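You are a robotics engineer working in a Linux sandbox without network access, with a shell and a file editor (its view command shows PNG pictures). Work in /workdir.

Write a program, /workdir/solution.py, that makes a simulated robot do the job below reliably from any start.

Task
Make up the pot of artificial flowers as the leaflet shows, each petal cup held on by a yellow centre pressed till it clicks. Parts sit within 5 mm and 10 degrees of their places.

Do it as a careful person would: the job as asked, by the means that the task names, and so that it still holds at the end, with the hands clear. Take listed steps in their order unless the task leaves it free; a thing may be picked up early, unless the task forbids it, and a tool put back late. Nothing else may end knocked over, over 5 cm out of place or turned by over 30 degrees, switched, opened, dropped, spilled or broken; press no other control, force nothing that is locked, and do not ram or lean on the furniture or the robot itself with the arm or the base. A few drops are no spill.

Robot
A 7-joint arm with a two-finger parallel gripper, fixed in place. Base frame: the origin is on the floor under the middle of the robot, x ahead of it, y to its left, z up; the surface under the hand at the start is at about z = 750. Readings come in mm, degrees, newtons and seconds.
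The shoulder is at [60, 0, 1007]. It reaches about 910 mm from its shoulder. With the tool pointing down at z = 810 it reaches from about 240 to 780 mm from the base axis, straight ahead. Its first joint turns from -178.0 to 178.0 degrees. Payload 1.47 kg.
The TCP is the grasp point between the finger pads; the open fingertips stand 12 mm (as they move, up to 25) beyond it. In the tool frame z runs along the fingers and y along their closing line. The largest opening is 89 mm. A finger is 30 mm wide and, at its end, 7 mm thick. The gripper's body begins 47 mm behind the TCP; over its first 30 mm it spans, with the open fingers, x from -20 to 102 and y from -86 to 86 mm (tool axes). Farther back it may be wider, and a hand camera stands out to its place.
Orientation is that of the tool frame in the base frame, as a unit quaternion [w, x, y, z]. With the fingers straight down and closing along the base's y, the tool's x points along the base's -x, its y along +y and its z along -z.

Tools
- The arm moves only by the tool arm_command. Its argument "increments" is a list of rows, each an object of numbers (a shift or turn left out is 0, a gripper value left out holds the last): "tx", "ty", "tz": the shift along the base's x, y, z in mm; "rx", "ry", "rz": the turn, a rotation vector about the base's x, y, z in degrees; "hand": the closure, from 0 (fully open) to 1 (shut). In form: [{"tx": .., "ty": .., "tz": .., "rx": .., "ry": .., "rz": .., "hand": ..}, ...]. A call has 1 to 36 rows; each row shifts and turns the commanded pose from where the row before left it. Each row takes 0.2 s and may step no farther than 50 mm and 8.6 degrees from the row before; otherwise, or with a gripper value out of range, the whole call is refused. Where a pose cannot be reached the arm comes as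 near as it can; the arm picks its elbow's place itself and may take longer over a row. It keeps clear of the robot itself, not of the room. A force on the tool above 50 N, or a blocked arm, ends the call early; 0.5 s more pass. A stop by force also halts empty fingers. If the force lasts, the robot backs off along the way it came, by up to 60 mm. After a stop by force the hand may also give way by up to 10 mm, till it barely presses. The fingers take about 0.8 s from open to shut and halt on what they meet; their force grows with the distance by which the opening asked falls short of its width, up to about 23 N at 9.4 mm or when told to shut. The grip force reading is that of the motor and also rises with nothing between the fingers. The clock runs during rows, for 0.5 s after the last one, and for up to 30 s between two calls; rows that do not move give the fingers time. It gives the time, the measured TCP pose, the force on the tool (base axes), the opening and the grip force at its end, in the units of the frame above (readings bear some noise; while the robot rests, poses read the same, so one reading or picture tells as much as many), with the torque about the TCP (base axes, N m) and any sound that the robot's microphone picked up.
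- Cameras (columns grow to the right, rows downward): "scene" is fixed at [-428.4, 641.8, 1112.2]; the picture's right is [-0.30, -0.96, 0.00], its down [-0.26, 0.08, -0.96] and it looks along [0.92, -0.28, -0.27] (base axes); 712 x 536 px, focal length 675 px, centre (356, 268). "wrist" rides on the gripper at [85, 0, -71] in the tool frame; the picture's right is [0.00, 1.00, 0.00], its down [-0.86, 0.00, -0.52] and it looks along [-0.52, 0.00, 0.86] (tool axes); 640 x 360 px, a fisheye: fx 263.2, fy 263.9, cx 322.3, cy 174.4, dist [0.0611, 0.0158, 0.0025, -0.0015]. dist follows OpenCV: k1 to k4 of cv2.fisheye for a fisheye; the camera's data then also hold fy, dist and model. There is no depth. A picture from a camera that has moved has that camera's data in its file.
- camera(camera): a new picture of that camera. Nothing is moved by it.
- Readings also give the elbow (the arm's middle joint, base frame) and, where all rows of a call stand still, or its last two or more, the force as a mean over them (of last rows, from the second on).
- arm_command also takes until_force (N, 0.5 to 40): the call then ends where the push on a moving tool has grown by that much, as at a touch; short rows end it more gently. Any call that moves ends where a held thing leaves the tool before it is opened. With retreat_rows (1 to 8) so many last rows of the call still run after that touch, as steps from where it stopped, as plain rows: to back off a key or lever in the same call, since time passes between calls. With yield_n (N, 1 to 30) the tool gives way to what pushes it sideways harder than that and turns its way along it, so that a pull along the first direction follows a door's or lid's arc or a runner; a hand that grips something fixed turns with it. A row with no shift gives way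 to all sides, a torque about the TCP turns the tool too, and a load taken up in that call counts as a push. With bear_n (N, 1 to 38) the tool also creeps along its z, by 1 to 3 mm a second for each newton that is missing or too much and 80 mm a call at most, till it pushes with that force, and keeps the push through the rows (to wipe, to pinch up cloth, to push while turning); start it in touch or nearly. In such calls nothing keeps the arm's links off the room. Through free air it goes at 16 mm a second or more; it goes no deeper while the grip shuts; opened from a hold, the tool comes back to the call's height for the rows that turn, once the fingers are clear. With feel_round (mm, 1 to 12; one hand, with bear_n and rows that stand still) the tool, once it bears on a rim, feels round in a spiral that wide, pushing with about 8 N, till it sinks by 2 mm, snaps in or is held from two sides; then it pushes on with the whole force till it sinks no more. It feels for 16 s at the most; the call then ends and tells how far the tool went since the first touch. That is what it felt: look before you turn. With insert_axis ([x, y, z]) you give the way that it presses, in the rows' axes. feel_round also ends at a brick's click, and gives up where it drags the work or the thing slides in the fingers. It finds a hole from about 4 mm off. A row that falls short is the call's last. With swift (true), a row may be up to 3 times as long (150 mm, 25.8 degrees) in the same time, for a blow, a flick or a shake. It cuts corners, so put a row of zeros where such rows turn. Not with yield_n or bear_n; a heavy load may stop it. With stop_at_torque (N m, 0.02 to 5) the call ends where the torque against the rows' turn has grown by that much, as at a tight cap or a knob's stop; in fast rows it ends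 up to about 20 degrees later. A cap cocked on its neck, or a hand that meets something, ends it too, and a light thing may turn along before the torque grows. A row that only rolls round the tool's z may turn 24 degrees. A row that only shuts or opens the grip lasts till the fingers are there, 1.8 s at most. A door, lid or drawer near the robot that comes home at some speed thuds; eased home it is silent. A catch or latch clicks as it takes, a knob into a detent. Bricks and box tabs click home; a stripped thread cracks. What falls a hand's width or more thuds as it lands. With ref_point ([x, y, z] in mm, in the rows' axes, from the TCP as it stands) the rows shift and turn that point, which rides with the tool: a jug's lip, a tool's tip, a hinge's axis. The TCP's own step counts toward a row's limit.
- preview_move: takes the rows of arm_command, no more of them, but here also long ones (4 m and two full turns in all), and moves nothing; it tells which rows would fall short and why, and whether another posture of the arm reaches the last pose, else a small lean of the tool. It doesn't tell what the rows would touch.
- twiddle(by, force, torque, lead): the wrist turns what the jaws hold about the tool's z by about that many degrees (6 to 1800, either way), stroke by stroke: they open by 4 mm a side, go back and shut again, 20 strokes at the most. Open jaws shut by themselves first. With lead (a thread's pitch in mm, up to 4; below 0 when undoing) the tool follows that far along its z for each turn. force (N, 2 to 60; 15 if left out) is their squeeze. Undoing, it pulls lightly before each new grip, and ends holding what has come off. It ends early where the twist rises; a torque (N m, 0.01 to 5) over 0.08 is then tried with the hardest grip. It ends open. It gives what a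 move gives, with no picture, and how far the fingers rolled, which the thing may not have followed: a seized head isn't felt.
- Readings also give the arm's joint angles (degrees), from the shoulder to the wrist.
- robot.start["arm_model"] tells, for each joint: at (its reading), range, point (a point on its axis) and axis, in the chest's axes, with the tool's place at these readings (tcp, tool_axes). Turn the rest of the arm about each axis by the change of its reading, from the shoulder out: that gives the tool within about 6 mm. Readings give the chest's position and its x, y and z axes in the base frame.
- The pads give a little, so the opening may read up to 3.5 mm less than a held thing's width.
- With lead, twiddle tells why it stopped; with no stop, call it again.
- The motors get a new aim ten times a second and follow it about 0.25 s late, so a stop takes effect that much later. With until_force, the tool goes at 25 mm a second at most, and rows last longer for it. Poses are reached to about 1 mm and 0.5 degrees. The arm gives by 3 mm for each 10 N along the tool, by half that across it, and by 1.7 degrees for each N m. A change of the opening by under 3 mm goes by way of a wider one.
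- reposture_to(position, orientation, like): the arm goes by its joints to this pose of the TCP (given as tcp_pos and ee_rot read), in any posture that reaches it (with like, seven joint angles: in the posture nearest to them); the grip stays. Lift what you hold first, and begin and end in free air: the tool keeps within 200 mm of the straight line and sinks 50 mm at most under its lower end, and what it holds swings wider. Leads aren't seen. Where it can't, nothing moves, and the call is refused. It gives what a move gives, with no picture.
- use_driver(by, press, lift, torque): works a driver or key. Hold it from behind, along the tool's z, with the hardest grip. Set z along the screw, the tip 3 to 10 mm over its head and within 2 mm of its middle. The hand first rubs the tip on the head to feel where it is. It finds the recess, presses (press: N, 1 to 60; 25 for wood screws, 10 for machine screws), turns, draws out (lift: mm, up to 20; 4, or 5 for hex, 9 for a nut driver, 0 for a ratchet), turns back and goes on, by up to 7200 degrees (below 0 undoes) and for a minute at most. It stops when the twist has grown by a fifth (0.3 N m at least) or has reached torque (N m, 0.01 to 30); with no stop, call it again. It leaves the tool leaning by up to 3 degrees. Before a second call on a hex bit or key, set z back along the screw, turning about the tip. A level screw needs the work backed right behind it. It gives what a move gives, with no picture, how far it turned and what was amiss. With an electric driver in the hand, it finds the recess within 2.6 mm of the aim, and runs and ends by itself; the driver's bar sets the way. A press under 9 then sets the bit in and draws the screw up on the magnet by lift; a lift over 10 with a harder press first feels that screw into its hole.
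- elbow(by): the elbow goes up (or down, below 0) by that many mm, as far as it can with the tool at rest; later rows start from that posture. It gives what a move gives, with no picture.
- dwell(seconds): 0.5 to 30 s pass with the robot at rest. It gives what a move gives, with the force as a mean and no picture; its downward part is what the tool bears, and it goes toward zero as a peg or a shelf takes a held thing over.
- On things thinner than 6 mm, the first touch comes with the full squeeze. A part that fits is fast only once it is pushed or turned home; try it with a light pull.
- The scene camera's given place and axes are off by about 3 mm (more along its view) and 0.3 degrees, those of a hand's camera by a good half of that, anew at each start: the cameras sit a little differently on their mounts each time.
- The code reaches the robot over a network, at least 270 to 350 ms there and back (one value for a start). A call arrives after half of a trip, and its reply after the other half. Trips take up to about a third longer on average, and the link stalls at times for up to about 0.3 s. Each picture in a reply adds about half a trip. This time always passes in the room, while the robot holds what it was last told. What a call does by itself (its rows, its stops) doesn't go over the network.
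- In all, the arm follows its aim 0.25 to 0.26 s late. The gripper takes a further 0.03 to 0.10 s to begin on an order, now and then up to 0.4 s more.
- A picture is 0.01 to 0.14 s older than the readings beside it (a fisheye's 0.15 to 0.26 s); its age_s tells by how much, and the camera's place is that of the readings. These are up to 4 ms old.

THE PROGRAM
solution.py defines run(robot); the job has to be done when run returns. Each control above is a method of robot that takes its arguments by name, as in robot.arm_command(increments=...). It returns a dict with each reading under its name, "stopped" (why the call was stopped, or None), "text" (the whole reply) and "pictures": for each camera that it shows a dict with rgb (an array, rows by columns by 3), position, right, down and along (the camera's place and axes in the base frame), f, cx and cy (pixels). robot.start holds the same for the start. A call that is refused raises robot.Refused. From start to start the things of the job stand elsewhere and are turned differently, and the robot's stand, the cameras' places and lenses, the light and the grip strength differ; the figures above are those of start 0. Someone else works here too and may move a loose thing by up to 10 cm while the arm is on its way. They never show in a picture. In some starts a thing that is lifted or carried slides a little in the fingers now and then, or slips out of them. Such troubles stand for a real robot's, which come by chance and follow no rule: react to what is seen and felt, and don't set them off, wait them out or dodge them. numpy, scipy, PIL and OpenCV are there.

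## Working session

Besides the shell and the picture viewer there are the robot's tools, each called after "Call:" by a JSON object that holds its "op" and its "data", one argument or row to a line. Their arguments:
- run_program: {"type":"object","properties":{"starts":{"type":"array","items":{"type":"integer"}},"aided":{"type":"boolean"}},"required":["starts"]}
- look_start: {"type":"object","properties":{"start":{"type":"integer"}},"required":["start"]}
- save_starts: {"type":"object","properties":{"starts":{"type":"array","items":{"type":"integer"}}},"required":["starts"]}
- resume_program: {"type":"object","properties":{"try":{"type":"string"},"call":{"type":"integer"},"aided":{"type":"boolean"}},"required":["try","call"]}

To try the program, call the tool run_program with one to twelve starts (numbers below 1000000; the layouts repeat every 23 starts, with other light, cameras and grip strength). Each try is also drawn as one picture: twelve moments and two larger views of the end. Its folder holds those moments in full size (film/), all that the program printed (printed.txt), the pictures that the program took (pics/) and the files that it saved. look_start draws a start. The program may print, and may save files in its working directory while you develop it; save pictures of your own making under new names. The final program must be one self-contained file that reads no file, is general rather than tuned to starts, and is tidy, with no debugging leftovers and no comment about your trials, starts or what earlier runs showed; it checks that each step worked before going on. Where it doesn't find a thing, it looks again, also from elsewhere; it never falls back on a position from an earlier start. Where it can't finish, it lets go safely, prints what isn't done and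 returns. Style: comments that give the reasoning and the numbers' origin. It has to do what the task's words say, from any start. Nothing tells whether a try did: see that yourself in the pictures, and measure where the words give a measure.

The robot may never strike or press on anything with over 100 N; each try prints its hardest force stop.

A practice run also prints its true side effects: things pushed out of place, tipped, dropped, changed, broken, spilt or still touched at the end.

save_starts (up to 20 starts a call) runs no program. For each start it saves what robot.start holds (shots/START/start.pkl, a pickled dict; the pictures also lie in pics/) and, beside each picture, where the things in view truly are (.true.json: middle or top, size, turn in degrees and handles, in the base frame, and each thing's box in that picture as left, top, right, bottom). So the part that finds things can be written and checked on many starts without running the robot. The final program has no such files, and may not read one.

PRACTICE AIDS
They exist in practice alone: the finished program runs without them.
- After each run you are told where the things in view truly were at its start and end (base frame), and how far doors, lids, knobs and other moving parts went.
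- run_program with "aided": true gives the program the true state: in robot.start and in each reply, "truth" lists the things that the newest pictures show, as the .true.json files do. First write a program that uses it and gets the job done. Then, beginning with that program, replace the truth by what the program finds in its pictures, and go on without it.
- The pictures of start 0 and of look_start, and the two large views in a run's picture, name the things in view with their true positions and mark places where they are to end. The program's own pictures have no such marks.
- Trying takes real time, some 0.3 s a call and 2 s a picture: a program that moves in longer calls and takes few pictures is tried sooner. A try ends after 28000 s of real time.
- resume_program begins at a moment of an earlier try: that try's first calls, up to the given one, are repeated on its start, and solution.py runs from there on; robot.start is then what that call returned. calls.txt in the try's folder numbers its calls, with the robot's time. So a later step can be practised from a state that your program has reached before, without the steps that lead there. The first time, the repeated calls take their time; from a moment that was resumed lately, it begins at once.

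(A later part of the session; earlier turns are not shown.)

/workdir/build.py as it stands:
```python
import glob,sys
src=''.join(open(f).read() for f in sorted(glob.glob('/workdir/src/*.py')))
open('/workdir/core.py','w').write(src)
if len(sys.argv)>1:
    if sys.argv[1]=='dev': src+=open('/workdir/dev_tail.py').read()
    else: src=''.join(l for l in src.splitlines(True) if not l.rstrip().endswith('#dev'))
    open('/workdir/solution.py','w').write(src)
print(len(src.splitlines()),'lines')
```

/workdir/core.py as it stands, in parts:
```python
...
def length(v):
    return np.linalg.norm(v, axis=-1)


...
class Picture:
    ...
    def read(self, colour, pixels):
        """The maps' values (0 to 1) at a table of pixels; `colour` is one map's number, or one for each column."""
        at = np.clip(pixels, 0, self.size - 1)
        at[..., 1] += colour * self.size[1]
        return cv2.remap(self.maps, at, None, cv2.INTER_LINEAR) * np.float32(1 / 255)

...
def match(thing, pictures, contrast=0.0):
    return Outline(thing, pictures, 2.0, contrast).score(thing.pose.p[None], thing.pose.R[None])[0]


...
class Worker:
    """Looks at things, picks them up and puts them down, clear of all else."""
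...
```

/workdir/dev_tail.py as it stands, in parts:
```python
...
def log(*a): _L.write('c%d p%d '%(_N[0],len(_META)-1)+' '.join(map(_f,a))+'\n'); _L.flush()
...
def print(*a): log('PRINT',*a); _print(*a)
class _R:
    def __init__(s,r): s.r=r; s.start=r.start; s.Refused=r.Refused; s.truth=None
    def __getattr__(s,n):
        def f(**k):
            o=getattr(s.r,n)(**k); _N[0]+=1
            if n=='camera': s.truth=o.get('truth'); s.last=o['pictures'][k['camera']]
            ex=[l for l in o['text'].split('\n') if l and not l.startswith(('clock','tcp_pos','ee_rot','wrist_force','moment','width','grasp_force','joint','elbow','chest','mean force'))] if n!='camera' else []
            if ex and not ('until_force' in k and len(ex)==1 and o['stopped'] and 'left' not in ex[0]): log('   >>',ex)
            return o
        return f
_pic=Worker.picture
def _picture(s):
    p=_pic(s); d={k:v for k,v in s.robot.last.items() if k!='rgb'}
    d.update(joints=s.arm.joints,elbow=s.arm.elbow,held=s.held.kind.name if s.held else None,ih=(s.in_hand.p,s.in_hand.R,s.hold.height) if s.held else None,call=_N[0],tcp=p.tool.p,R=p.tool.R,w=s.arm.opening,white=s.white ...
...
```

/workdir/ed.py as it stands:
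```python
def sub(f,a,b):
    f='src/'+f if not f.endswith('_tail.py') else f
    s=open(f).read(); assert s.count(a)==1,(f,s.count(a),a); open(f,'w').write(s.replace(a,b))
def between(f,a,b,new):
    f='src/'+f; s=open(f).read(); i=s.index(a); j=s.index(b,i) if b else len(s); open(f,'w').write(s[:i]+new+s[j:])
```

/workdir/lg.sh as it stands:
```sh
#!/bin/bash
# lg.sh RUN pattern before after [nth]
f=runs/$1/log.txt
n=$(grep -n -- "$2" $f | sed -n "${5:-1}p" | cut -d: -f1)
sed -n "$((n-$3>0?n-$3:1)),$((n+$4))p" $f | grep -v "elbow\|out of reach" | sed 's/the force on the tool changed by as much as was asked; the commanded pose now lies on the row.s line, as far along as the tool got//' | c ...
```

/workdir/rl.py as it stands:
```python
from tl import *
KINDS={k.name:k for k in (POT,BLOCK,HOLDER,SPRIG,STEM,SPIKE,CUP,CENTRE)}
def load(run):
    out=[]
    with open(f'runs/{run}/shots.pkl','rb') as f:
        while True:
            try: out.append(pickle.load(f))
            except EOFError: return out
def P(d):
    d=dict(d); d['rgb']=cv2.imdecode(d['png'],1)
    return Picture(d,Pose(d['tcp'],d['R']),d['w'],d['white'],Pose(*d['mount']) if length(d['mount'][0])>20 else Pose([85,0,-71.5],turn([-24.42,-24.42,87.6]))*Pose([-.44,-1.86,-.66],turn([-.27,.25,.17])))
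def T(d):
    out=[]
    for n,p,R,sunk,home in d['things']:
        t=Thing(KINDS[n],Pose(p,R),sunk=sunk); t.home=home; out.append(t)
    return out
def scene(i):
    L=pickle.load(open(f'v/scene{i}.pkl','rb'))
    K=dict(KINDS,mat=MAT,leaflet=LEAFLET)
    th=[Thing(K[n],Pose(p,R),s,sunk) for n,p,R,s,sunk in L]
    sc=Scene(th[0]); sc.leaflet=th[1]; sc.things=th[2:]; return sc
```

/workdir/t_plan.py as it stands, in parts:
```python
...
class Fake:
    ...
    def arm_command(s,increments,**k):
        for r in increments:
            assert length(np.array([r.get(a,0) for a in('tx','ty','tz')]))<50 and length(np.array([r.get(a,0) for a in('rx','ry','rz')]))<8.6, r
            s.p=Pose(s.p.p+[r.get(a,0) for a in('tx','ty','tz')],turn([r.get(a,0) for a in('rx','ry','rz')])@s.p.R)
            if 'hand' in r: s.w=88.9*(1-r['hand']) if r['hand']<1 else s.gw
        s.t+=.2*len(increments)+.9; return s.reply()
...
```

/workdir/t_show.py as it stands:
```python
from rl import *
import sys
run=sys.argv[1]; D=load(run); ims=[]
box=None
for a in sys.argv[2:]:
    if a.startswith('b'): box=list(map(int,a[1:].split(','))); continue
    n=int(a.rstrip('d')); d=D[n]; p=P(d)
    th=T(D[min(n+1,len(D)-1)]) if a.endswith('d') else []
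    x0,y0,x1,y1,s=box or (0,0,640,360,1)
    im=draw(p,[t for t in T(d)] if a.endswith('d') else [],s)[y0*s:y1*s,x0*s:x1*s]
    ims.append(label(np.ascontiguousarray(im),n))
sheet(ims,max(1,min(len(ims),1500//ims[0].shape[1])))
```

View /workdir/v/a.png

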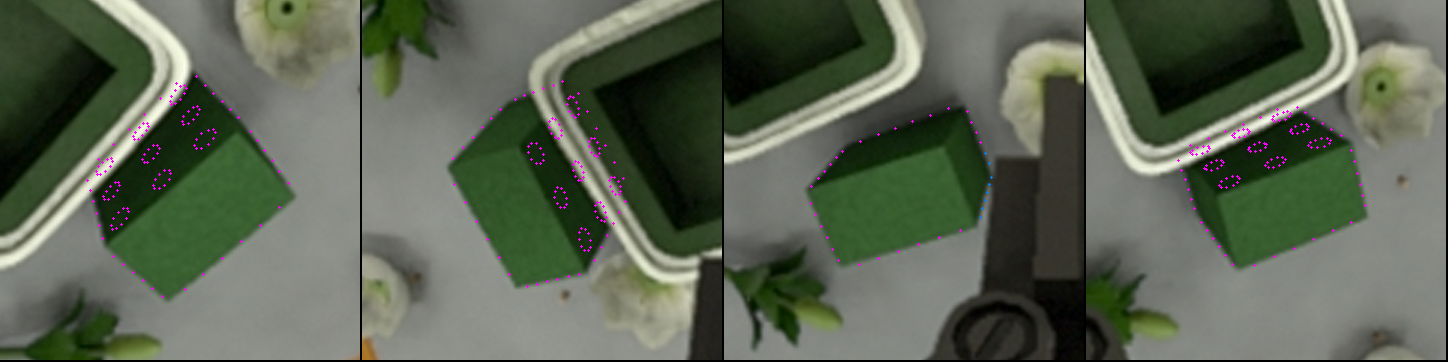

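```bash
cd /workdir && cat > e6.py <<'EOF'
from ed import *
sub('dev_tail.py','''s.Refused=r.Refused; s.truth=None
''','''s.Refused=r.Refused; s.truth=None
    def drop(s,k):
        j=_J[0]; rows=k['increments']
        if 'truth' not in s.start or not j or not j.arm.holding or 'until_force' in k or len(rows)<8: return None
        if not hasattr(s,'todo'):
            s.rng=np.random.default_rng(int(s.start['pictures']['wrist']['rgb'].sum())); s.todo=list(_DROP)
        if j.held.kind.name not in s.todo or length(np.sum([[r['tx'],r['ty']] for r in rows],0))<60: return None
        s.todo.remove(j.held.kind.name); cut=int(len(rows)*s.rng.uniform(.15,.7))
        rows=rows[:cut+2]; rows[cut]['hand']=max(0,1-(j.arm.opening+12)/88.9)
        s.r.arm_command(increments=rows); o=dict(s.r.arm_command(increments=[{'hand':1.0}])); _N[0]+=2
        log('INJECT',j.held.kind.name,cut,np.array(o['tcp_pos']),o['width']); o['stopped']='the held thing left the tool'; return o
''')
sub('dev_tail.py','''            o=getattr(s.r,n)(**k); _N[0]+=1
''','''            o=s.drop(k) if n=='arm_command' else None
            if o: return o
            o=getattr(s.r,n)(**k); _N[0]+=1
''')
sub('dev_tail.py','''_pic=Worker.picture
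def _picture(s):
''','''_DROP=['stem block','leaf sprig','flower stem','petal cup','flower centre','bud spike']
_pic=Worker.picture
def _picture(s):
    _J[0]=s
''')
EOF
python e6.py && python build.py dev && cat > sm.py <<'EOF'
import sys,glob,re
for d in sorted(glob.glob(f'runs/{sys.argv[1]}_*'),key=lambda s:int(s.split('start')[1])):
    L=open(d+'/log.txt').read().splitlines()
    ev=[]
    for l in L:
        m=re.match(r'c(\d+) p(-?\d+) (PRINT|INJECT|nudge|travel|put down|Traceback|met )(.*)',l)
        if m: ev.append('p%s %s'%(m[2],(m[4].replace('Setback: ','').strip()[:52] if m[3]=='PRINT' else m[3]+m[4][:12])))
        elif 'left the tool' in l: ev.append('SLIP')
    print(d[5:],L[-1][:40],'|','; '.join(ev)[:int(sys.argv[2]) if len(sys.argv)>2 else 500])
EOF
```

```text
2118 lines
```

Call:
{"op": "run_program", "data": {
  "starts": [1,4,5,8,32,11,12,13,14,17,18,22]
}}

```text
start 1: the program ran to its end; ended at 1137 s after 525 calls; force stops 0; side effects: none; picture: runs/024_start1/film.png
truly, at the start (base frame, mm): square pot middle [485.0, -19.0, 791.0], turned 118.0 degrees; stem block middle [331.0, -17.0, 775.0], turned -91.0 degrees; flower stem middle [543.0, 98.0, 825.0], turned -91.0 degrees; petal cup middle [416.0, -143.0, 770.0], turned -146.0 degrees; flower stem middle [544.0, 153.0, 825.0], turned -91.0 degrees; petal cup middle [444.0, -247.0, 770.0], turned 57.0 degrees; flower stem middle [545.0, 208.0, 825.0], turned -91.0 degrees; petal cup middle [272.0, -92.0, 770.0], turned 126.0 degrees; flower stem middle [546.0, 263.0, 825.0], turned -91.0 degrees; petal cup middle [325.0, -249.0, 770.0], turned 42.0 degrees; leaf sprig middle [286.0, 97.0, 770.0], turned 135.0 degrees; leaf sprig middle [518.0, 185.0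, 789.0], turned 59.0 degrees; leaf sprig middle [398.0, 327.0, 768.0], turned -12.0 degrees; leaf sprig middle [258.0, 206.0, 768.0], turned 110.0 degrees; bud spike middle [522.0, -181.0, 848.0], turned -91.0 degrees; flower centre middle [518.0, -298.0, 770.0], turned -111.0 degrees
truly, at the end (base frame, mm): square pot middle [485.0, -19.0, 791.0], turned 118.0 degrees; stem block middle [485.0, -18.0, 819.0], turned -62.0 degrees; flower stem middle [469.0, 10.0, 870.0], turned -97.0 degrees; petal cup middle [439.0, -44.0, 927.0], turned -139.0 degrees; flower stem middle [457.0, -34.0, 870.0], turned -8.0 degrees; petal cup middle [531.0, 7.0, 927.0], turned -156.0 degrees; flower stem middle [512.0, -3.0, 870.0], turned 40.0 degrees; petal cup middle [510.0, -64.0, 927.0], turned 134.0 degrees; flower stem middle [500.0, -46.0, 870.0], turned -65.0 degrees; petal cup middle [459.0, 28.0, 927.0], turned 101.0 degrees; leaf sprig middle [523.0, -30.0, 855.0], turned 103.0 degrees; leaf sprig middle [473.0, -56.0, 856.0], turned 78.0 degrees; leaf sprig middle [496.0, 20.0, 856.0], turned -65.0 degrees; leaf sprig middle [446.0, -7.0, 855.0], turned -4.0 degrees; bud spike middle [484.0, -21.0, 896.0], turned -91.0 degrees; flower centre middle [532.0, 8.0, 933.0], turned -131.0 degrees
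The pot of flowers is made up.

start 4: the program ran to its end; ended at 1203 s after 552 calls; force stops 0; side effects: none; picture: runs/024_start4/film.png
truly, at the start (base frame, mm): square pot middle [441.0, 406.0, 791.0], turned 75.0 degrees; stem block middle [313.0, 307.0, 775.0], turned 40.0 degrees; flower stem middle [434.0, 528.0, 825.0], turned -44.0 degrees; petal cup middle [496.0, 289.0, 770.0], turned -140.0 degrees; flower stem middle [394.0, 566.0, 825.0], turned -46.0 degrees; petal cup middle [566.0, 202.0, 770.0], turned -44.0 degrees; flower stem middle [354.0, 604.0, 825.0], turned -44.0 degrees; petal cup middle [445.0, 181.0, 770.0], turned -6.0 degrees; flower stem middle [315.0, 642.0, 825.0], turned -44.0 degrees; petal cup middle [507.0, 141.0, 770.0], turned -44.0 degrees; leaf sprig middle [189.0, 524.0, 774.0], turned 23.0 degrees; leaf sprig middle [489.0, 565.0, 768.0], turned -170.0 degrees; leaf sprig middle [375.0, 519.0, 773.0], turned -130.0 degrees; leaf sprig middle [167.0, 534.0, 768.0], turned -139.0 degrees; bud spike middle [626.0, 324.0, 848.0], turned -44.0 degrees; flower centre middle [792.0, 322.0, 762.0], turned 77.0 degrees
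truly, at the end (base frame, mm): square pot middle [441.0, 406.0, 791.0], turned 75.0 degrees; stem block middle [440.0, 406.0, 819.0], turned -104.0 degrees; flower stem middle [432.0, 375.0, 870.0], turned -93.0 degrees; petal cup middle [492.0, 395.0, 927.0], turned -52.0 degrees; flower stem middle [447.0, 437.0, 870.0], turned 134.0 degrees; petal cup middle [427.0, 355.0, 927.0], turned 91.0 degrees; flower stem middle [471.0, 399.0, 870.0], turned -26.0 degrees; petal cup middle [452.0, 457.0, 927.0], turned -94.0 degrees; flower stem middle [409.0, 414.0, 870.0], turned -57.0 degrees; petal cup middle [389.0, 420.0, 927.0], turned -3.0 degrees; leaf sprig middle [406.0, 386.0, 855.0], turned -89.0 degrees; leaf sprig middle [474.0, 427.0, 855.0], turned 69.0 degrees; leaf sprig middle [461.0, 372.0, 856.0], turned -180.0 degrees; leaf sprig middle [420.0, 441.0, 855.0], turned -117.0 degrees; bud spike middle [441.0, 404.0, 896.0], turned -44.0 degrees; flower centre middle [493.0, 395.0, 933.0], turned -166.0 degrees
The pot of flowers is made up.

start 5: the program ran to its end; ended at 1139 s after 518 calls; force stops 0; side effects: none; picture: runs/024_start5/film.png
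truly, at the start (base frame, mm): square pot middle [441.0, 422.0, 791.0], turned -45.0 degrees; stem block middle [323.0, 344.0, 775.0], turned 162.0 degrees; flower stem middle [410.0, 560.0, 825.0], turned -45.0 degrees; petal cup middle [503.0, 326.0, 770.0], turned -30.0 degrees; flower stem middle [372.0, 599.0, 825.0], turned -45.0 degrees; petal cup middle [549.0, 263.0, 770.0], turned 70.0 degrees; flower stem middle [333.0, 639.0, 825.0], turned -45.0 degrees; petal cup middle [396.0, 269.0, 770.0], turned 132.0 degrees; flower stem middle [294.0, 678.0, 825.0], turned -45.0 degrees; petal cup middle [448.0, 135.0, 770.0], turned -138.0 degrees; leaf sprig middle [95.0, 507.0, 771.0], turned -12.0 degrees; leaf sprig middle [512.0, 555.0, 768.0], turned -12.0 degrees; leaf sprig middle [275.0, 439.0, 792.0], turned 114.0 degrees; leaf sprig middle [235.0, 592.0, 773.0], turned -57.0 degrees; bud spike middle [597.0, 351.0, 848.0], turned -45.0 degrees; flower centre middle [742.0, 346.0, 762.0], turned -68.0 degrees
truly, at the end (base frame, mm): square pot middle [441.0, 422.0, 791.0], turned -45.0 degrees; stem block middle [441.0, 421.0, 819.0], turned 135.0 degrees; flower stem middle [419.0, 444.0, 870.0], turned -57.0 degrees; petal cup middle [479.0, 385.0, 927.0], turned 91.0 degrees; flower stem middle [463.0, 444.0, 870.0], turned 57.0 degrees; petal cup middle [477.0, 459.0, 927.0], turned 40.0 degrees; flower stem middle [419.0, 399.0, 870.0], turned -1.0 degrees; petal cup middle [405.0, 459.0, 927.0], turned -28.0 degrees; flower stem middle [464.0, 399.0, 870.0], turned 132.0 degrees; petal cup middle [404.0, 384.0, 927.0], turned -31.0 degrees; leaf sprig middle [401.0, 422.0, 855.0], turned -61.0 degrees; leaf sprig middle [481.0, 421.0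, 856.0], turned -120.0 degrees; leaf sprig middle [441.0, 381.0, 855.0], turned 33.0 degrees; leaf sprig middle [441.0, 461.0, 855.0], turned -142.0 degrees; bud spike middle [440.0, 424.0, 896.0], turned -167.0 degrees; flower centre middle [480.0, 384.0, 933.0], turned 83.0 degrees
The pot of flowers is made up.

start 8: the program ran to its end; ended at 1355 s after 579 calls; force stops 0; side effects: none; picture: runs/024_start8/film.png
truly, at the start (base frame, mm): square pot middle [313.0, 433.0, 791.0], turned 139.0 degrees; stem block middle [212.0, 369.0, 775.0], turned -16.0 degrees; flower stem middle [292.0, 586.0, 825.0], turned -43.0 degrees; petal cup middle [363.0, 320.0, 770.0], turned -43.0 degrees; flower stem middle [252.0, 624.0, 825.0], turned -43.0 degrees; petal cup middle [425.0, 261.0, 770.0], turned -43.0 degrees; flower stem middle [213.0, 662.0, 825.0], turned -43.0 degrees; petal cup middle [269.0, 306.0, 770.0], turned 110.0 degrees; flower stem middle [173.0, 700.0, 825.0], turned -43.0 degrees; petal cup middle [322.0, 231.0, 770.0], turned 133.0 degrees; leaf sprig middle [91.0, 567.0, 773.0], turned 75.0 degrees; leaf sprig middle [393.0, 563.0, 768.0], turned 170.0 degrees; leaf sprig middle [197.0, 578.0, 773.0], turned 139.0 degrees; leaf sprig middle [28.0, 522.0, 773.0], turned -165.0 degrees; bud spike middle [485.0, 383.0, 848.0], turned -43.0 degrees; flower centre middle [607.0, 342.0, 770.0], turned -151.0 degrees
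truly, at the end (base frame, mm): square pot middle [313.0, 433.0, 791.0], turned 139.0 degrees; stem block middle [313.0, 433.0, 819.0], turned -41.0 degrees; flower stem middle [289.0, 454.0, 870.0], turned 127.0 degrees; petal cup middle [354.0, 400.0, 927.0], turned -72.0 degrees; flower stem middle [333.0, 458.0, 870.0], turned 151.0 degrees; petal cup middle [347.0, 474.0, 927.0], turned 77.0 degrees; flower stem middle [292.0, 410.0, 870.0], turned 6.0 degrees; petal cup middle [278.0, 395.0, 927.0], turned 134.0 degrees; flower stem middle [337.0, 413.0, 870.0], turned 106.0 degrees; petal cup middle [273.0, 468.0, 927.0], turned -49.0 degrees; leaf sprig middle [273.0, 431.0, 855.0], turned -44.0 degrees; leaf sprig middle [316.0, 394.0, 855.0], turned -36.0 degrees; leaf sprig middle [353.0, 437.0, 855.0], turned 135.0 degrees; leaf sprig middle [310.0, 474.0, 855.0], turned -166.0 degrees; bud spike middle [314.0, 431.0, 896.0], turned -44.0 degrees; flower centre middle [348.0, 475.0, 933.0], turned 57.0 degrees
Setback: a finger met something on its way to the leaf sprig.
Setback: a finger met something on its way to the leaf sprig.
Setback: a finger met something on its way to the leaf sprig.
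Setback: a finger met something on its way to the leaf sprig.
The pot of flowers is made up.

start 32: the program ran to its end; ended at 1224 s after 525 calls; force stops 0; side effects: none; picture: runs/024_start32/film.png
truly, at the start (base frame, mm): square pot middle [436.0, 354.0, 791.0], turned -43.0 degrees; stem block middle [314.0, 261.0, 775.0], turned 153.0 degrees; flower stem middle [399.0, 491.0, 825.0], turned -43.0 degrees; petal cup middle [473.0, 200.0, 770.0], turned 59.0 degrees; flower stem middle [358.0, 528.0, 825.0], turned -43.0 degrees; petal cup middle [535.0, 167.0, 770.0], turned -43.0 degrees; flower stem middle [318.0, 566.0, 825.0], turned -43.0 degrees; petal cup middle [383.0, 105.0, 764.0], turned -141.0 degrees; flower stem middle [278.0, 603.0, 825.0], turned -43.0 degrees; petal cup middle [478.0, 56.0, 770.0], turned -165.0 degrees; leaf sprig middle [306.0, 497.0, 773.0], turned 151.0 degrees; leaf sprig middle [275.0, 540.0, 775.0], turned 84.0 degrees; leaf sprig middle [260.0, 307.0, 780.0], turned 179.0 degrees; leaf sprig middle [119.0, 430.0, 773.0], turned -127.0 degrees; bud spike middle [594.0, 289.0, 848.0], turned -43.0 degrees; flower centre middle [675.0, 246.0, 770.0], turned -160.0 degrees
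truly, at the end (base frame, mm): square pot middle [436.0, 354.0, 791.0], turned -43.0 degrees; stem block middle [436.0, 355.0, 819.0], turned 137.0 degrees; flower stem middle [457.0, 379.0, 870.0], turned 98.0 degrees; petal cup middle [471.0, 394.0, 927.0], turned 173.0 degrees; flower stem middle [413.0, 378.0, 870.0], turned -55.0 degrees; petal cup middle [475.0, 321.0, 927.0], turned -178.0 degrees; flower stem middle [413.0, 333.0, 870.0], turned -145.0 degrees; petal cup middle [399.0, 318.0, 927.0], turned 15.0 degrees; flower stem middle [459.0, 334.0, 870.0], turned 94.0 degrees; petal cup middle [398.0, 392.0, 927.0], turned -115.0 degrees; leaf sprig middle [476.0, 357.0, 855.0], turned 130.0 degrees; leaf sprig middle [437.0, 315.0, 855.0], turned -41.0 degrees; leaf sprig middle [396.0, 353.0, 856.0], turned 53.0 degrees; leaf sprig middle [434.0, 395.0, 855.0], turned -138.0 degrees; bud spike middle [433.0, 355.0, 896.0], turned -13.0 degrees; flower centre middle [476.0, 320.0, 933.0], turned -138.0 degrees
The pot of flowers is made up.

start 11: the program ran to its end; ended at 1204 s after 527 calls; force stops 0; side effects: none; picture: runs/024_start11/film.png
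truly, at the start (base frame, mm): square pot middle [469.0, 383.0, 791.0], turned 87.0 degrees; stem block middle [307.0, 293.0, 775.0], turned -45.0 degrees; flower stem middle [371.0, 526.0, 825.0], turned -45.0 degrees; petal cup middle [434.0, 257.0, 770.0], turned -45.0 degrees; flower stem middle [332.0, 565.0, 825.0], turned -45.0 degrees; petal cup middle [461.0, 197.0, 770.0], turned -134.0 degrees; flower stem middle [293.0, 604.0, 825.0], turned -45.0 degrees; petal cup middle [296.0, 186.0, 764.0], turned -163.0 degrees; flower stem middle [254.0, 643.0, 825.0], turned -45.0 degrees; petal cup middle [421.0, 88.0, 770.0], turned 131.0 degrees; leaf sprig middle [249.0, 451.0, 773.0], turned -138.0 degrees; leaf sprig middle [267.0, 509.0, 773.0], turned -3.0 degrees; leaf sprig middle [219.0, 321.0, 773.0], turned 44.0 degrees; leaf sprig middle [120.0, 588.0, 765.0], turned 170.0 degrees; bud spike middle [558.0, 317.0, 848.0], turned -45.0 degrees; flower centre middle [682.0, 272.0, 770.0], turned 150.0 degrees
truly, at the end (base frame, mm): square pot middle [469.0, 383.0, 791.0], turned 87.0 degrees; stem block middle [468.0, 383.0, 819.0], turned -93.0 degrees; flower stem middle [500.0, 381.0, 870.0], turned 9.0 degrees; petal cup middle [469.0, 436.0, 927.0], turned -60.0 degrees; flower stem middle [469.0, 415.0, 870.0], turned 75.0 degrees; petal cup middle [416.0, 386.0, 927.0], turned -73.0 degrees; flower stem middle [436.0, 385.0, 870.0], turned -50.0 degrees; petal cup middle [465.0, 330.0, 927.0], turned 30.0 degrees; flower stem middle [467.0, 351.0, 870.0], turned 30.0 degrees; petal cup middle [521.0, 380.0, 927.0], turned 104.0 degrees; leaf sprig middle [497.0, 410.0, 856.0], turned 66.0 degrees; leaf sprig middle [495.0, 353.0,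 855.0], turned 32.0 degrees; leaf sprig middle [441.0, 413.0, 855.0], turned -96.0 degrees; leaf sprig middle [439.0, 356.0, 855.0], turned 29.0 degrees; bud spike middle [470.0, 385.0, 896.0], turned -45.0 degrees; flower centre middle [469.0, 437.0, 933.0], turned -31.0 degrees
Setback: the petal cup is not where it was taken to be.
The pot of flowers is made up.

start 12: the program ran to its end; ended at 1160 s after 559 calls; force stops 0; side effects: none; picture: runs/024_start12/film.png
truly, at the start (base frame, mm): square pot middle [434.0, 408.0, 791.0], turned -163.0 degrees; stem block middle [248.0, 352.0, 775.0], turned -45.0 degrees; flower stem middle [342.0, 554.0, 825.0], turned -45.0 degrees; petal cup middle [404.0, 285.0, 770.0], turned -45.0 degrees; flower stem middle [303.0, 593.0, 825.0], turned -45.0 degrees; petal cup middle [473.0, 187.0, 770.0], turned 139.0 degrees; flower stem middle [264.0, 632.0, 825.0], turned -45.0 degrees; petal cup middle [314.0, 237.0, 770.0], turned 156.0 degrees; flower stem middle [226.0, 671.0, 825.0], turned -45.0 degrees; petal cup middle [362.0, 142.0, 770.0], turned -20.0 degrees; leaf sprig middle [332.0, 443.0, 773.0], turned 34.0 degrees; leaf sprig middle [169.0, 371.0, 773.0], turned 13.0 degrees; leaf sprig middle [80.0, 450.0, 773.0], turned 47.0 degrees; leaf sprig middle [126.0, 538.0, 773.0], turned 35.0 degrees; bud spike middle [528.0, 344.0, 848.0], turned -45.0 degrees; flower centre middle [640.0, 309.0, 770.0], turned 138.0 degrees
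truly, at the end (base frame, mm): square pot middle [434.0, 408.0, 791.0], turned -163.0 degrees; stem block middle [433.0, 408.0, 819.0], turned -73.0 degrees; flower stem middle [464.0, 417.0, 870.0], turned -18.0 degrees; petal cup middle [447.0, 358.0, 927.0], turned -64.0 degrees; flower stem middle [425.0, 439.0, 870.0], turned 95.0 degrees; petal cup middle [484.0, 422.0, 927.0], turned 105.0 degrees; flower stem middle [442.0, 378.0, 870.0], turned 95.0 degrees; petal cup middle [420.0, 459.0, 927.0], turned 97.0 degrees; flower stem middle [403.0, 400.0, 870.0], turned -30.0 degrees; petal cup middle [383.0, 395.0, 927.0], turned 54.0 degrees; leaf sprig middle [414.0, 373.0, 855.0], turned 1.0 degrees; leaf sprig middle [398.0, 427.0, 855.0], turned -66.0 degrees; leaf sprig middle [452.0, 444.0, 855.0], turned -131.0 degrees; leaf sprig middle [469.0, 389.0, 855.0], turned 91.0 degrees; bud spike middle [432.0, 408.0, 896.0], turned -45.0 degrees; flower centre middle [381.0, 394.0, 933.0], turned -143.0 degrees
Setback: the petal cup is not where it was taken to be.
The pot of flowers is made up.

start 13: the program ran to its end; ended at 1466 s after 637 calls; force stops 0; side effects: none; picture: runs/024_start13/film.png
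truly, at the start (base frame, mm): square pot middle [344.0, 492.0, 791.0], turned -44.0 degrees; stem block middle [199.0, 404.0, 775.0], turned -89.0 degrees; flower stem middle [309.0, 629.0, 825.0], turned -44.0 degrees; petal cup middle [416.0, 391.0, 770.0], turned -47.0 degrees; flower stem middle [269.0, 667.0, 825.0], turned -44.0 degrees; petal cup middle [458.0, 301.0, 770.0], turned -149.0 degrees; flower stem middle [230.0, 705.0, 825.0], turned -44.0 degrees; petal cup middle [269.0, 319.0, 770.0], turned -6.0 degrees; flower stem middle [190.0, 743.0, 825.0], turned -44.0 degrees; petal cup middle [326.0, 260.0, 770.0], turned 87.0 degrees; leaf sprig middle [206.0, 563.0, 788.0], turned 175.0 degrees; leaf sprig middle [69.0, 682.0, 768.0], turned 133.0 degrees; leaf sprig middle [462.0, 548.0, 768.0], turned 125.0 degrees; leaf sprig middle [172.0, 526.0, 773.0], turned 41.0 degrees; bud spike middle [501.0, 425.0, 848.0], turned -44.0 degrees; flower centre middle [616.0, 377.0, 770.0], turned 56.0 degrees
truly, at the end (base frame, mm): square pot middle [344.0, 492.0, 791.0], turned -44.0 degrees; stem block middle [345.0, 492.0, 819.0], turned -134.0 degrees; flower stem middle [322.0, 514.0, 870.0], turned 124.0 degrees; petal cup middle [384.0, 457.0, 927.0], turned 13.0 degrees; flower stem middle [367.0, 515.0, 870.0], turned 3.0 degrees; petal cup middle [306.0, 528.0, 927.0], turned 87.0 degrees; flower stem middle [322.0, 470.0, 870.0], turned 50.0 degrees; petal cup middle [307.0, 456.0, 927.0], turned 70.0 degrees; flower stem middle [368.0, 471.0, 870.0], turned 148.0 degrees; petal cup middle [382.0, 529.0, 927.0], turned 18.0 degrees; leaf sprig middle [345.0, 452.0, 855.0], turned -51.0 degrees; leaf sprig middle [344.0, 533.0, 855.0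], turned -169.0 degrees; leaf sprig middle [305.0, 492.0, 855.0], turned -50.0 degrees; leaf sprig middle [385.0, 493.0, 856.0], turned -52.0 degrees; bud spike middle [343.0, 490.0, 896.0], turned -44.0 degrees; flower centre middle [306.0, 455.0, 933.0], turned -24.0 degrees
Setback: it slipped out of the fingers.
Setback: the flower stem is not in its place.
Setback: the petal cup is not where it was taken to be.
The pot of flowers is made up.

start 14: the program ran to its end; ended at 1762 s after 840 calls; force stops 0; side effects: none; picture: runs/024_start14/film.png
truly, at the start (base frame, mm): square pot middle [564.0, -76.0, 791.0], turned -32.0 degrees; stem block middle [374.0, -60.0, 775.0], turned -90.0 degrees; flower stem middle [584.0, 60.0, 825.0], turned -90.0 degrees; petal cup middle [401.0, -141.0, 770.0], turned 120.0 degrees; flower stem middle [584.0, 115.0, 825.0], turned -90.0 degrees; petal cup middle [456.0, -266.0, 770.0], turned -124.0 degrees; flower stem middle [584.0, 170.0, 825.0], turned -90.0 degrees; petal cup middle [309.0, -160.0, 770.0], turned 149.0 degrees; flower stem middle [584.0, 225.0, 825.0], turned -90.0 degrees; petal cup middle [290.0, -258.0, 764.0], turned -138.0 degrees; leaf sprig middle [407.0, 217.0, 773.0], turned -173.0 degrees; leaf sprig middle [463.0, 283.0, 768.0], turned -41.0 degrees; leaf sprig middle [415.0, 6.0, 773.0], turned -6.0 degrees; leaf sprig middle [340.0, 200.0, 772.0], turned -108.0 degrees; bud spike middle [569.0, -220.0, 848.0], turned -90.0 degrees; flower centre middle [608.0, -288.0, 770.0], turned -119.0 degrees
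truly, at the end (base frame, mm): square pot middle [564.0, -76.0, 791.0], turned -32.0 degrees; stem block middle [565.0, -76.0, 819.0], turned -122.0 degrees; flower stem middle [582.0, -49.0, 870.0], turned -158.0 degrees; petal cup middle [488.0, -125.0, 770.0], turned 122.0 degrees; flower stem middle [548.0, -103.0, 870.0], turned 23.0 degrees; petal cup middle [595.0, -32.0, 927.0], turned 57.0 degrees; flower stem middle [538.0, -58.0, 870.0], turned -66.0 degrees; petal cup middle [521.0, -46.0, 927.0], turned -80.0 degrees; flower stem middle [591.0, -93.0, 870.0], turned -45.0 degrees; petal cup middle [538.0, -121.0, 927.0], turned -168.0 degrees; leaf sprig middle [556.0, -36.0, 855.0], turned -123.0 degrees; leaf sprig middle [573.0, -114.0, 856.0], turned 140.0 degrees; leaf sprig middle [526.0, -84.0, 855.0], turned -117.0 degrees; leaf sprig middle [604.0, -67.0, 856.0], turned -106.0 degrees; bud spike middle [564.0, -78.0, 896.0], turned -75.0 degrees; flower centre middle [608.0, -288.0, 770.0], turned -119.0 degrees
Setback: the petal cup is not where it was taken to be.
Setback: the petal cup is not where it was taken to be.
Setback: the petal cup is not where it was taken to be.
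Setback: the petal cup is not where it was taken to be.
Setback: the petal cup is not where it was taken to be.
Setback: the petal cup is not where it was taken to be.
Setback: the petal cup is not where it was taken to be.
Left out: no petal cup is to be found.
Setback: the robot refused a move (it found no way there; nothing moved).
Setback: the robot refused a move (it found no way there; nothing moved).
Setback: the petal cup is not where it was taken to be.
Left out: no petal cup is to be found.
Not done: the petal cup at hole (0, -1) of the block.
Not done: the flower centre at hole (0, -1) of the block.

start 17: the program ran to its end; ended at 1628 s after 747 calls; force stops 0; side effects: none; picture: runs/024_start17/film.png
truly, at the start (base frame, mm): square pot middle [471.0, 393.0, 791.0], turned -95.0 degrees; stem block middle [371.0, 324.0, 775.0], turned 132.0 degrees; flower stem middle [366.0, 520.0, 825.0], turned -44.0 degrees; petal cup middle [434.0, 252.0, 770.0], turned -44.0 degrees; flower stem middle [327.0, 558.0, 825.0], turned -44.0 degrees; petal cup middle [495.0, 193.0, 770.0], turned -44.0 degrees; flower stem middle [287.0, 596.0, 825.0], turned -44.0 degrees; petal cup middle [337.0, 192.0, 770.0], turned -7.0 degrees; flower stem middle [248.0, 634.0, 825.0], turned -44.0 degrees; petal cup middle [398.0, 131.0, 770.0], turned 146.0 degrees; leaf sprig middle [53.0, 529.0, 768.0], turned 22.0 degrees; leaf sprig middle [103.0, 590.0, 768.0], turned 38.0 degrees; leaf sprig middle [283.0, 517.0, 778.0], turned 142.0 degrees; leaf sprig middle [152.0, 384.0, 773.0], turned -24.0 degrees; bud spike middle [557.0, 314.0, 848.0], turned -44.0 degrees; flower centre middle [635.0, 284.0, 770.0], turned -98.0 degrees
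truly, at the end (base frame, mm): square pot middle [471.0, 393.0, 791.0], turned -95.0 degrees; stem block middle [471.0, 393.0, 819.0], turned 85.0 degrees; flower stem middle [474.0, 424.0, 870.0], turned 97.0 degrees; petal cup middle [465.0, 340.0, 927.0], turned -5.0 degrees; flower stem middle [503.0, 389.0, 870.0], turned -17.0 degrees; petal cup middle [523.0, 387.0, 927.0], turned 96.0 degrees; flower stem middle [439.0, 395.0, 870.0], turned -48.0 degrees; petal cup middle [419.0, 397.0, 927.0], turned 47.0 degrees; flower stem middle [468.0, 361.0, 870.0], turned 74.0 degrees; petal cup middle [477.0, 445.0, 927.0], turned 31.0 degrees; leaf sprig middle [441.0, 366.0, 856.0], turned 79.0 degrees; leaf sprig middle [501.0, 418.0, 856.0], turned -60.0 degrees; leaf sprig middle [497.0, 362.0, 855.0], turned 13.0 degrees; leaf sprig middle [445.0, 423.0, 855.0], turned -110.0 degrees; bud spike middle [468.0, 393.0, 896.0], turned -164.0 degrees; flower centre middle [417.0, 398.0, 933.0], turned 130.0 degrees
Setback: a finger met something on its way to the leaf sprig.
Setback: a finger met something on its way to the leaf sprig.
Setback: the flower stem is not in its place.
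Setback: the petal cup does not go in.
The pot of flowers is made up.

start 18: the program ran to its end; ended at 1177 s after 535 calls; force stops 0; side effects: none; picture: runs/024_start18/film.png
truly, at the start (base frame, mm): square pot middle [398.0, 462.0, 791.0], turned -46.0 degrees; stem block middle [324.0, 365.0, 775.0], turned 104.0 degrees; flower stem middle [369.0, 601.0, 825.0], turned -46.0 degrees; petal cup middle [461.0, 329.0, 770.0], turned -41.0 degrees; flower stem middle [331.0, 641.0, 825.0], turned -46.0 degrees; petal cup middle [546.0, 280.0, 770.0], turned -140.0 degrees; flower stem middle [293.0, 680.0, 825.0], turned -46.0 degrees; petal cup middle [360.0, 240.0, 770.0], turned -8.0 degrees; flower stem middle [255.0, 720.0, 825.0], turned -46.0 degrees; petal cup middle [442.0, 197.0, 770.0], turned 57.0 degrees; leaf sprig middle [234.0, 523.0, 773.0], turned -111.0 degrees; leaf sprig middle [32.0, 539.0, 768.0], turned -118.0 degrees; leaf sprig middle [212.0, 388.0, 772.0], turned -6.0 degrees; leaf sprig middle [124.0, 579.0, 773.0], turned 12.0 degrees; bud spike middle [552.0, 389.0, 848.0], turned -46.0 degrees; flower centre middle [718.0, 307.0, 756.0], turned -138.0 degrees
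truly, at the end (base frame, mm): square pot middle [398.0, 463.0, 791.0], turned -46.0 degrees; stem block middle [398.0, 463.0, 819.0], turned 134.0 degrees; flower stem middle [422.0, 485.0, 870.0], turned 9.0 degrees; petal cup middle [436.0, 426.0, 927.0], turned -66.0 degrees; flower stem middle [376.0, 486.0, 870.0], turned 122.0 degrees; petal cup middle [361.0, 426.0, 927.0], turned 152.0 degrees; flower stem middle [376.0, 441.0, 870.0], turned 40.0 degrees; petal cup middle [437.0, 499.0, 927.0], turned -36.0 degrees; flower stem middle [421.0, 441.0, 870.0], turned 146.0 degrees; petal cup middle [361.0, 501.0, 927.0], turned -116.0 degrees; leaf sprig middle [438.0, 462.0, 855.0], turned 92.0 degrees; leaf sprig middle [399.0, 503.0, 855.0], turned 136.0 degrees; leaf sprig middle [358.0, 465.0, 855.0], turned -121.0 degrees; leaf sprig middle [397.0, 423.0, 855.0], turned -41.0 degrees; bud spike middle [398.0, 462.0, 896.0], turned -46.0 degrees; flower centre middle [437.0, 425.0, 933.0], turned -80.0 degrees
Setback: it slipped out of the fingers.
The pot of flowers is made up.

start 22: the program ran to its end; ended at 1286 s after 573 calls; force stops 0; side effects: none; picture: runs/024_start22/film.png
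truly, at the start (base frame, mm): square pot middle [531.0, -149.0, 791.0], turned -9.0 degrees; stem block middle [423.0, -107.0, 775.0], turned -180.0 degrees; flower stem middle [585.0, 40.0, 825.0], turned -91.0 degrees; petal cup middle [438.0, -193.0, 770.0], turned -91.0 degrees; flower stem middle [586.0, 95.0, 825.0], turned -91.0 degrees; petal cup middle [420.0, -259.0, 770.0], turned -93.0 degrees; flower stem middle [587.0, 150.0, 825.0], turned -91.0 degrees; petal cup middle [338.0, -200.0, 770.0], turned 64.0 degrees; flower stem middle [587.0, 205.0, 825.0], turned -91.0 degrees; petal cup middle [336.0, -277.0, 771.0], turned -90.0 degrees; leaf sprig middle [466.0, -13.0, 773.0], turned -110.0 degrees; leaf sprig middle [451.0, 60.0, 775.0], turned 18.0 degrees; leaf sprig middle [563.0, -40.0, 773.0], turned -68.0 degrees; leaf sprig middle [363.0, -22.0, 773.0], turned 132.0 degrees; bud spike middle [568.0, -240.0, 848.0], turned -91.0 degrees; flower centre middle [592.0, -319.0, 770.0], turned -38.0 degrees
truly, at the end (base frame, mm): square pot middle [531.0, -149.0, 791.0], turned -9.0 degrees; stem block middle [531.0, -148.0, 819.0], turned -99.0 degrees; flower stem middle [500.0, -143.0, 870.0], turned -44.0 degrees; petal cup middle [584.0, -155.0, 927.0], turned 142.0 degrees; flower stem middle [537.0, -117.0, 870.0], turned -134.0 degrees; petal cup middle [480.0, -139.0, 927.0], turned 170.0 degrees; flower stem middle [563.0, -152.0, 870.0], turned 26.0 degrees; petal cup middle [541.0, -96.0, 927.0], turned 80.0 degrees; flower stem middle [526.0, -180.0, 870.0], turned 46.0 degrees; petal cup middle [522.0, -200.0, 927.0], turned -24.0 degrees; leaf sprig middle [555.0, -181.0, 855.0], turned 7.0 degrees; leaf sprig middle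 [499.0, -172.0, 855.0], turned -12.0 degrees; leaf sprig middle [508.0, -116.0, 855.0], turned -92.0 degrees; leaf sprig middle [564.0, -125.0, 855.0], turned 75.0 degrees; bud spike middle [531.0, -149.0, 896.0], turned -91.0 degrees; flower centre middle [541.0, -95.0, 933.0], turned 162.0 degrees
Setback: the flower stem is not where it was taken to be.
The pot of flowers is made up.
```

```bash
cd /workdir && python sm.py 024 420; W=190 ./lg.sh 024_start14 PRINT 3 22
```

```text
024_start1 c525 p145 END cpu 48 real 1837 | p38 put down leaf sprig ; p49 put down leaf sprig ; p145 The pot of flowers is made up.
024_start4 c552 p146 END cpu 59 real 1941 | p38 put down leaf sprig ; p47 put down leaf sprig ; p146 The pot of flowers is made up.
024_start5 c518 p146 END cpu 70 real 1880 | p36 put down leaf sprig ; p45 put down leaf sprig ; p102 put down petal cup [; p146 The pot of flowers is made up.
024_start8 c579 p158 END cpu 118 real 2086 | p38 put down leaf sprig ; p47 met (96 -130 -10; p47 a finger met something on its way to the leaf sprig.; p50 met (96 -130 -10; p50 a finger met something on its way to the leaf sprig.; p53 met (96 -130 -10; p53 a finger met something on its way to the leaf sprig.; p56 met (96 -130 -10; p56 a finger met something on its way to the leaf sprig.; p59 put down leaf sprig ; p145 put down flower cent; p149 travel: repostur
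024_start11 c527 p147 END cpu 64 real 1920 | p44 put down leaf sprig ; p50 travel: reposture ; p86 the petal cup is not where it was taken to be.; p147 The pot of flowers is made up.
024_start12 c559 p147 END cpu 49 real 1910 | p46 put down leaf sprig ; p86 the petal cup is not where it was taken to be.; p147 The pot of flowers is made up.
024_start13 c637 p189 END cpu 78 real 2326 | SLIP; p25 it slipped out of the fingers.; p43 put down leaf sprig ; p54 put down leaf sprig ; p63 put down leaf sprig ; p105 the flower stem is not in its place.; p105 put down petal cup [; p120 the petal cup is not where it was taken to be.; p189 The pot of flowers is made up.
024_start14 c838 p284 END cpu 91 real 2576 | p75 the petal cup is not where it was taken to be.; p105 the petal cup is not where it was taken to be.; p110 the petal cup is not where it was taken to be.; p110 travel: reposture ; p124 the petal cup is not where it was taken to be.; p130 the petal cup is not where it was taken to be.; p136 the petal cup is not where it was taken to be.; p142 travel: reposture ; p166 the petal cup is not where it was taken to be.; 
024_start17 c747 p198 END cpu 85 real 2630 | p46 met (26 77 10 4 ; p46 a finger met something on its way to the leaf sprig.; p49 met (26 77 10 4 ; p49 a finger met something on its way to the leaf sprig.; p52 put down leaf sprig ; p92 the flower stem is not in its place.; p92 put down petal cup [; p149 the petal cup does not go in.; p149 put down petal cup [; p185 put down flower cent; p198 The pot of flowers is made up.
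024_start18 c535 p152 END cpu 55 real 1908 | p41 travel: reposture ; p129 put down flower cent; p132 put down flower cent; SLIP; p136 it slipped out of the fingers.; p152 The pot of flowers is made up.
024_start22 c573 p165 END cpu 65 real 2004 | p32 put down leaf sprig ; p49 put down leaf sprig ; p70 the flower stem is not where it was taken to be.; p120 put down petal cup [; p152 put down flower cent; p165 The pot of flowers is made up.
024_start32 c525 p145 END cpu 115 real 1983 | p36 put down leaf sprig ; p44 nudge 5.48 [9.0 3; p47 put down leaf sprig ; p145 The pot of flowers is made up.
c239 p73 check <stem [590.5 -94.0 868.5] t18.4 b-34 s0.98> [-1.3 -0.3 0.3]
c239 p73 == petal cup (1 0)
c243 p75 inspect <cup [401.6 -141.2 770.0] t0.0 b0 s0.02> moved [0.7 0.3 0.0] scores (0.01 0.02)
c243 p75 PRINT Setback: the petal cup is not where it was taken to be.
c249 p78 search <cup [488.3 -125.3 770.0] t0.0 b0 s0.65>
c249 p78 stock
c249 p78 == petal cup (1 0)
c253 p80 inspect <cup [456.5 -265.7 770.0] t0.0 b0 s0.48> moved [0.1 0.4 0.0] scores (0.49 0.47)
c253 p80 fetch <cup [456.5 -265.7 770.0] t0.0 b0 s0.48> cost 0.70 0.65 (0.52 0.16 2.14 10.34)
c256 p81 pregrasp <cup [456.4 -265.8 770.0] t0.0 b0 s0.51> scores (0.49 0.47 0.55)
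c258 p81 grasp (17 0 0 10 14) width 49.00 force [-0.1 0.4 0.4] err [0.9 0.7 -0.0]
c260 p82 held <cup [456.3 -266.4 795.0] t0.0 b105 s0.47> foot [-0.3 0.2 -0.3] turn 0.12 (0.47 0.47) shows 0.47
c268 p85 held <cup [600.6 -20.1 967.6] t19.3 b58 s0.48> foot [0.1 -0.3 0.0] turn 0.32 (0.48 0.50) shows 0.48
c268 p85 stem <stem [580.9 -49.8 868.2] t18.6 b58 s0.89> tip moved [-0.6 -0.6 0.1] (0.95 0.97 0.98)
c271 p85 push petal cup foot [-1.8 0.6 2.5] force [0.6 0.5 0.1] True ()
c275 p86 stem <flower [581.3 -50.4 868.3] t18.2 b56 s0.50> tip moved [0.9 -1.4 0.2] (0.27)
c275 p86 == petal cup (0 1)
c279 p88 inspect <cup [309.7 -160.2 771.3] t8.5 b1 s0.57> moved [-0.3 0.2 1.9] scores (0.59 0.55)
c279 p88 fetch <cup [309.7 -160.2 771.3] t8.5 b1 s0.57> cost 1.05 0.65 (0.45 2.59 9.89)
c282 p89 pregrasp <cup [309.3 -160.0 770.8] t7.7 b-8 s0.56> scores (0.57 0.56 0.54)
c285 p89 grasp (17 0 0 10 14) width 47.90 force [0.4 0.1 1.1] err [0.9 0.6 -0.6]
c287 p90 held <cup [308.4 -159.5 793.3] t4.9 b-139 s0.58> foot [-2.5 -0.2 2.3] turn 11.57 (0.52 0.58) shows 0.58
c293 p93 held <cup [507.8 -39.5 967.9] t19.3 b148 s0.46> foot [-0.4 -0.1 -0.4] turn 0.12 (0.46 0.45) shows 0.46
c293 p93 stem <stem [537.2 -59.9 868.3] t18.4 b148 s0.86> tip moved [0.8 -0.8 0.2] (0.98 0.95 0.83)
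c301 p93 push petal cup foot [-1.0 0.5 0.6] force [0.3 0.1 -1.7] True ()
```

View /workdir/runs/024_start17/film.png

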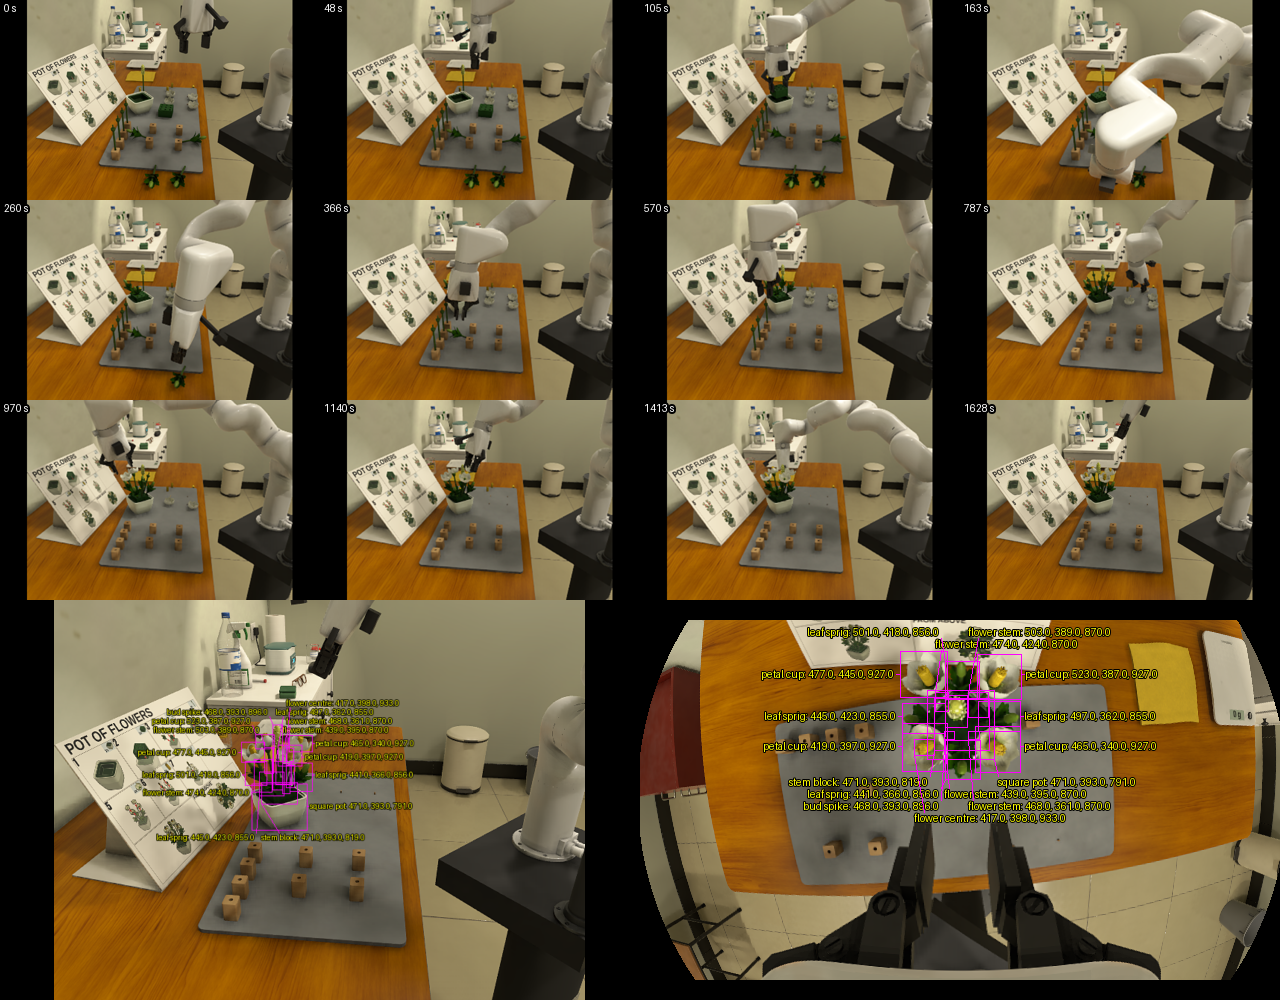

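```bash
cd /workdir && W=170 ./lg.sh 024_start14 PRINT 2 22 2 | cut -c1-170; python t_show.py 024_start14 b100,0,540,300,1 78d 104d 105d 109d 110d 123d
```

```text
c337 p104 shift 3.65 7
c341 p105 pregrasp <cup [487.8 -125.9 774.0] t2.4 b-104 s0.43> scores (0.50 0.52 0.21)
c341 p105 PRINT Setback: the petal cup is not where it was taken to be.
c348 p108 search <cup [199.5 -70.9 765.9] t40.5 b-180 s0.49>
c348 p108 stock
c348 p108 == petal cup (0 -1)
c354 p110 inspect <cup [197.5 -69.5 766.5] t41.6 b173 s0.01> moved [-2.0 1.0 0.6] scores (0.05 -0.02)
c354 p110 PRINT Setback: the petal cup is not where it was taken to be.
c356 p110 travel: reposture True [211.5 -91.9 964.1] [213.5 -91.1 955.6] (133.50 66.00 -175.20 163.90 11.40 83.70 -57.70)
c386 p121 search <cup [489.7 -126.1 770.0] t0.0 b0 s0.37>
c386 p121 stock
c386 p121 == petal cup (0 -1)
c391 p123 inspect <cup [487.3 -125.8 775.5] t2.6 b46 s0.54> moved [-2.5 0.1 5.5] scores (0.52 0.55)
c391 p123 fetch <cup [487.3 -125.8 775.5] t2.6 b46 s0.54> cost inf 0.72 (10.17)
c391 p123 shift 3.33 7
c395 p124 pregrasp <cup [487.5 -126.1 775.9] t3.6 b-12 s0.45> scores (0.52 0.54 0.28)
c395 p124 PRINT Setback: the petal cup is not where it was taken to be.
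```

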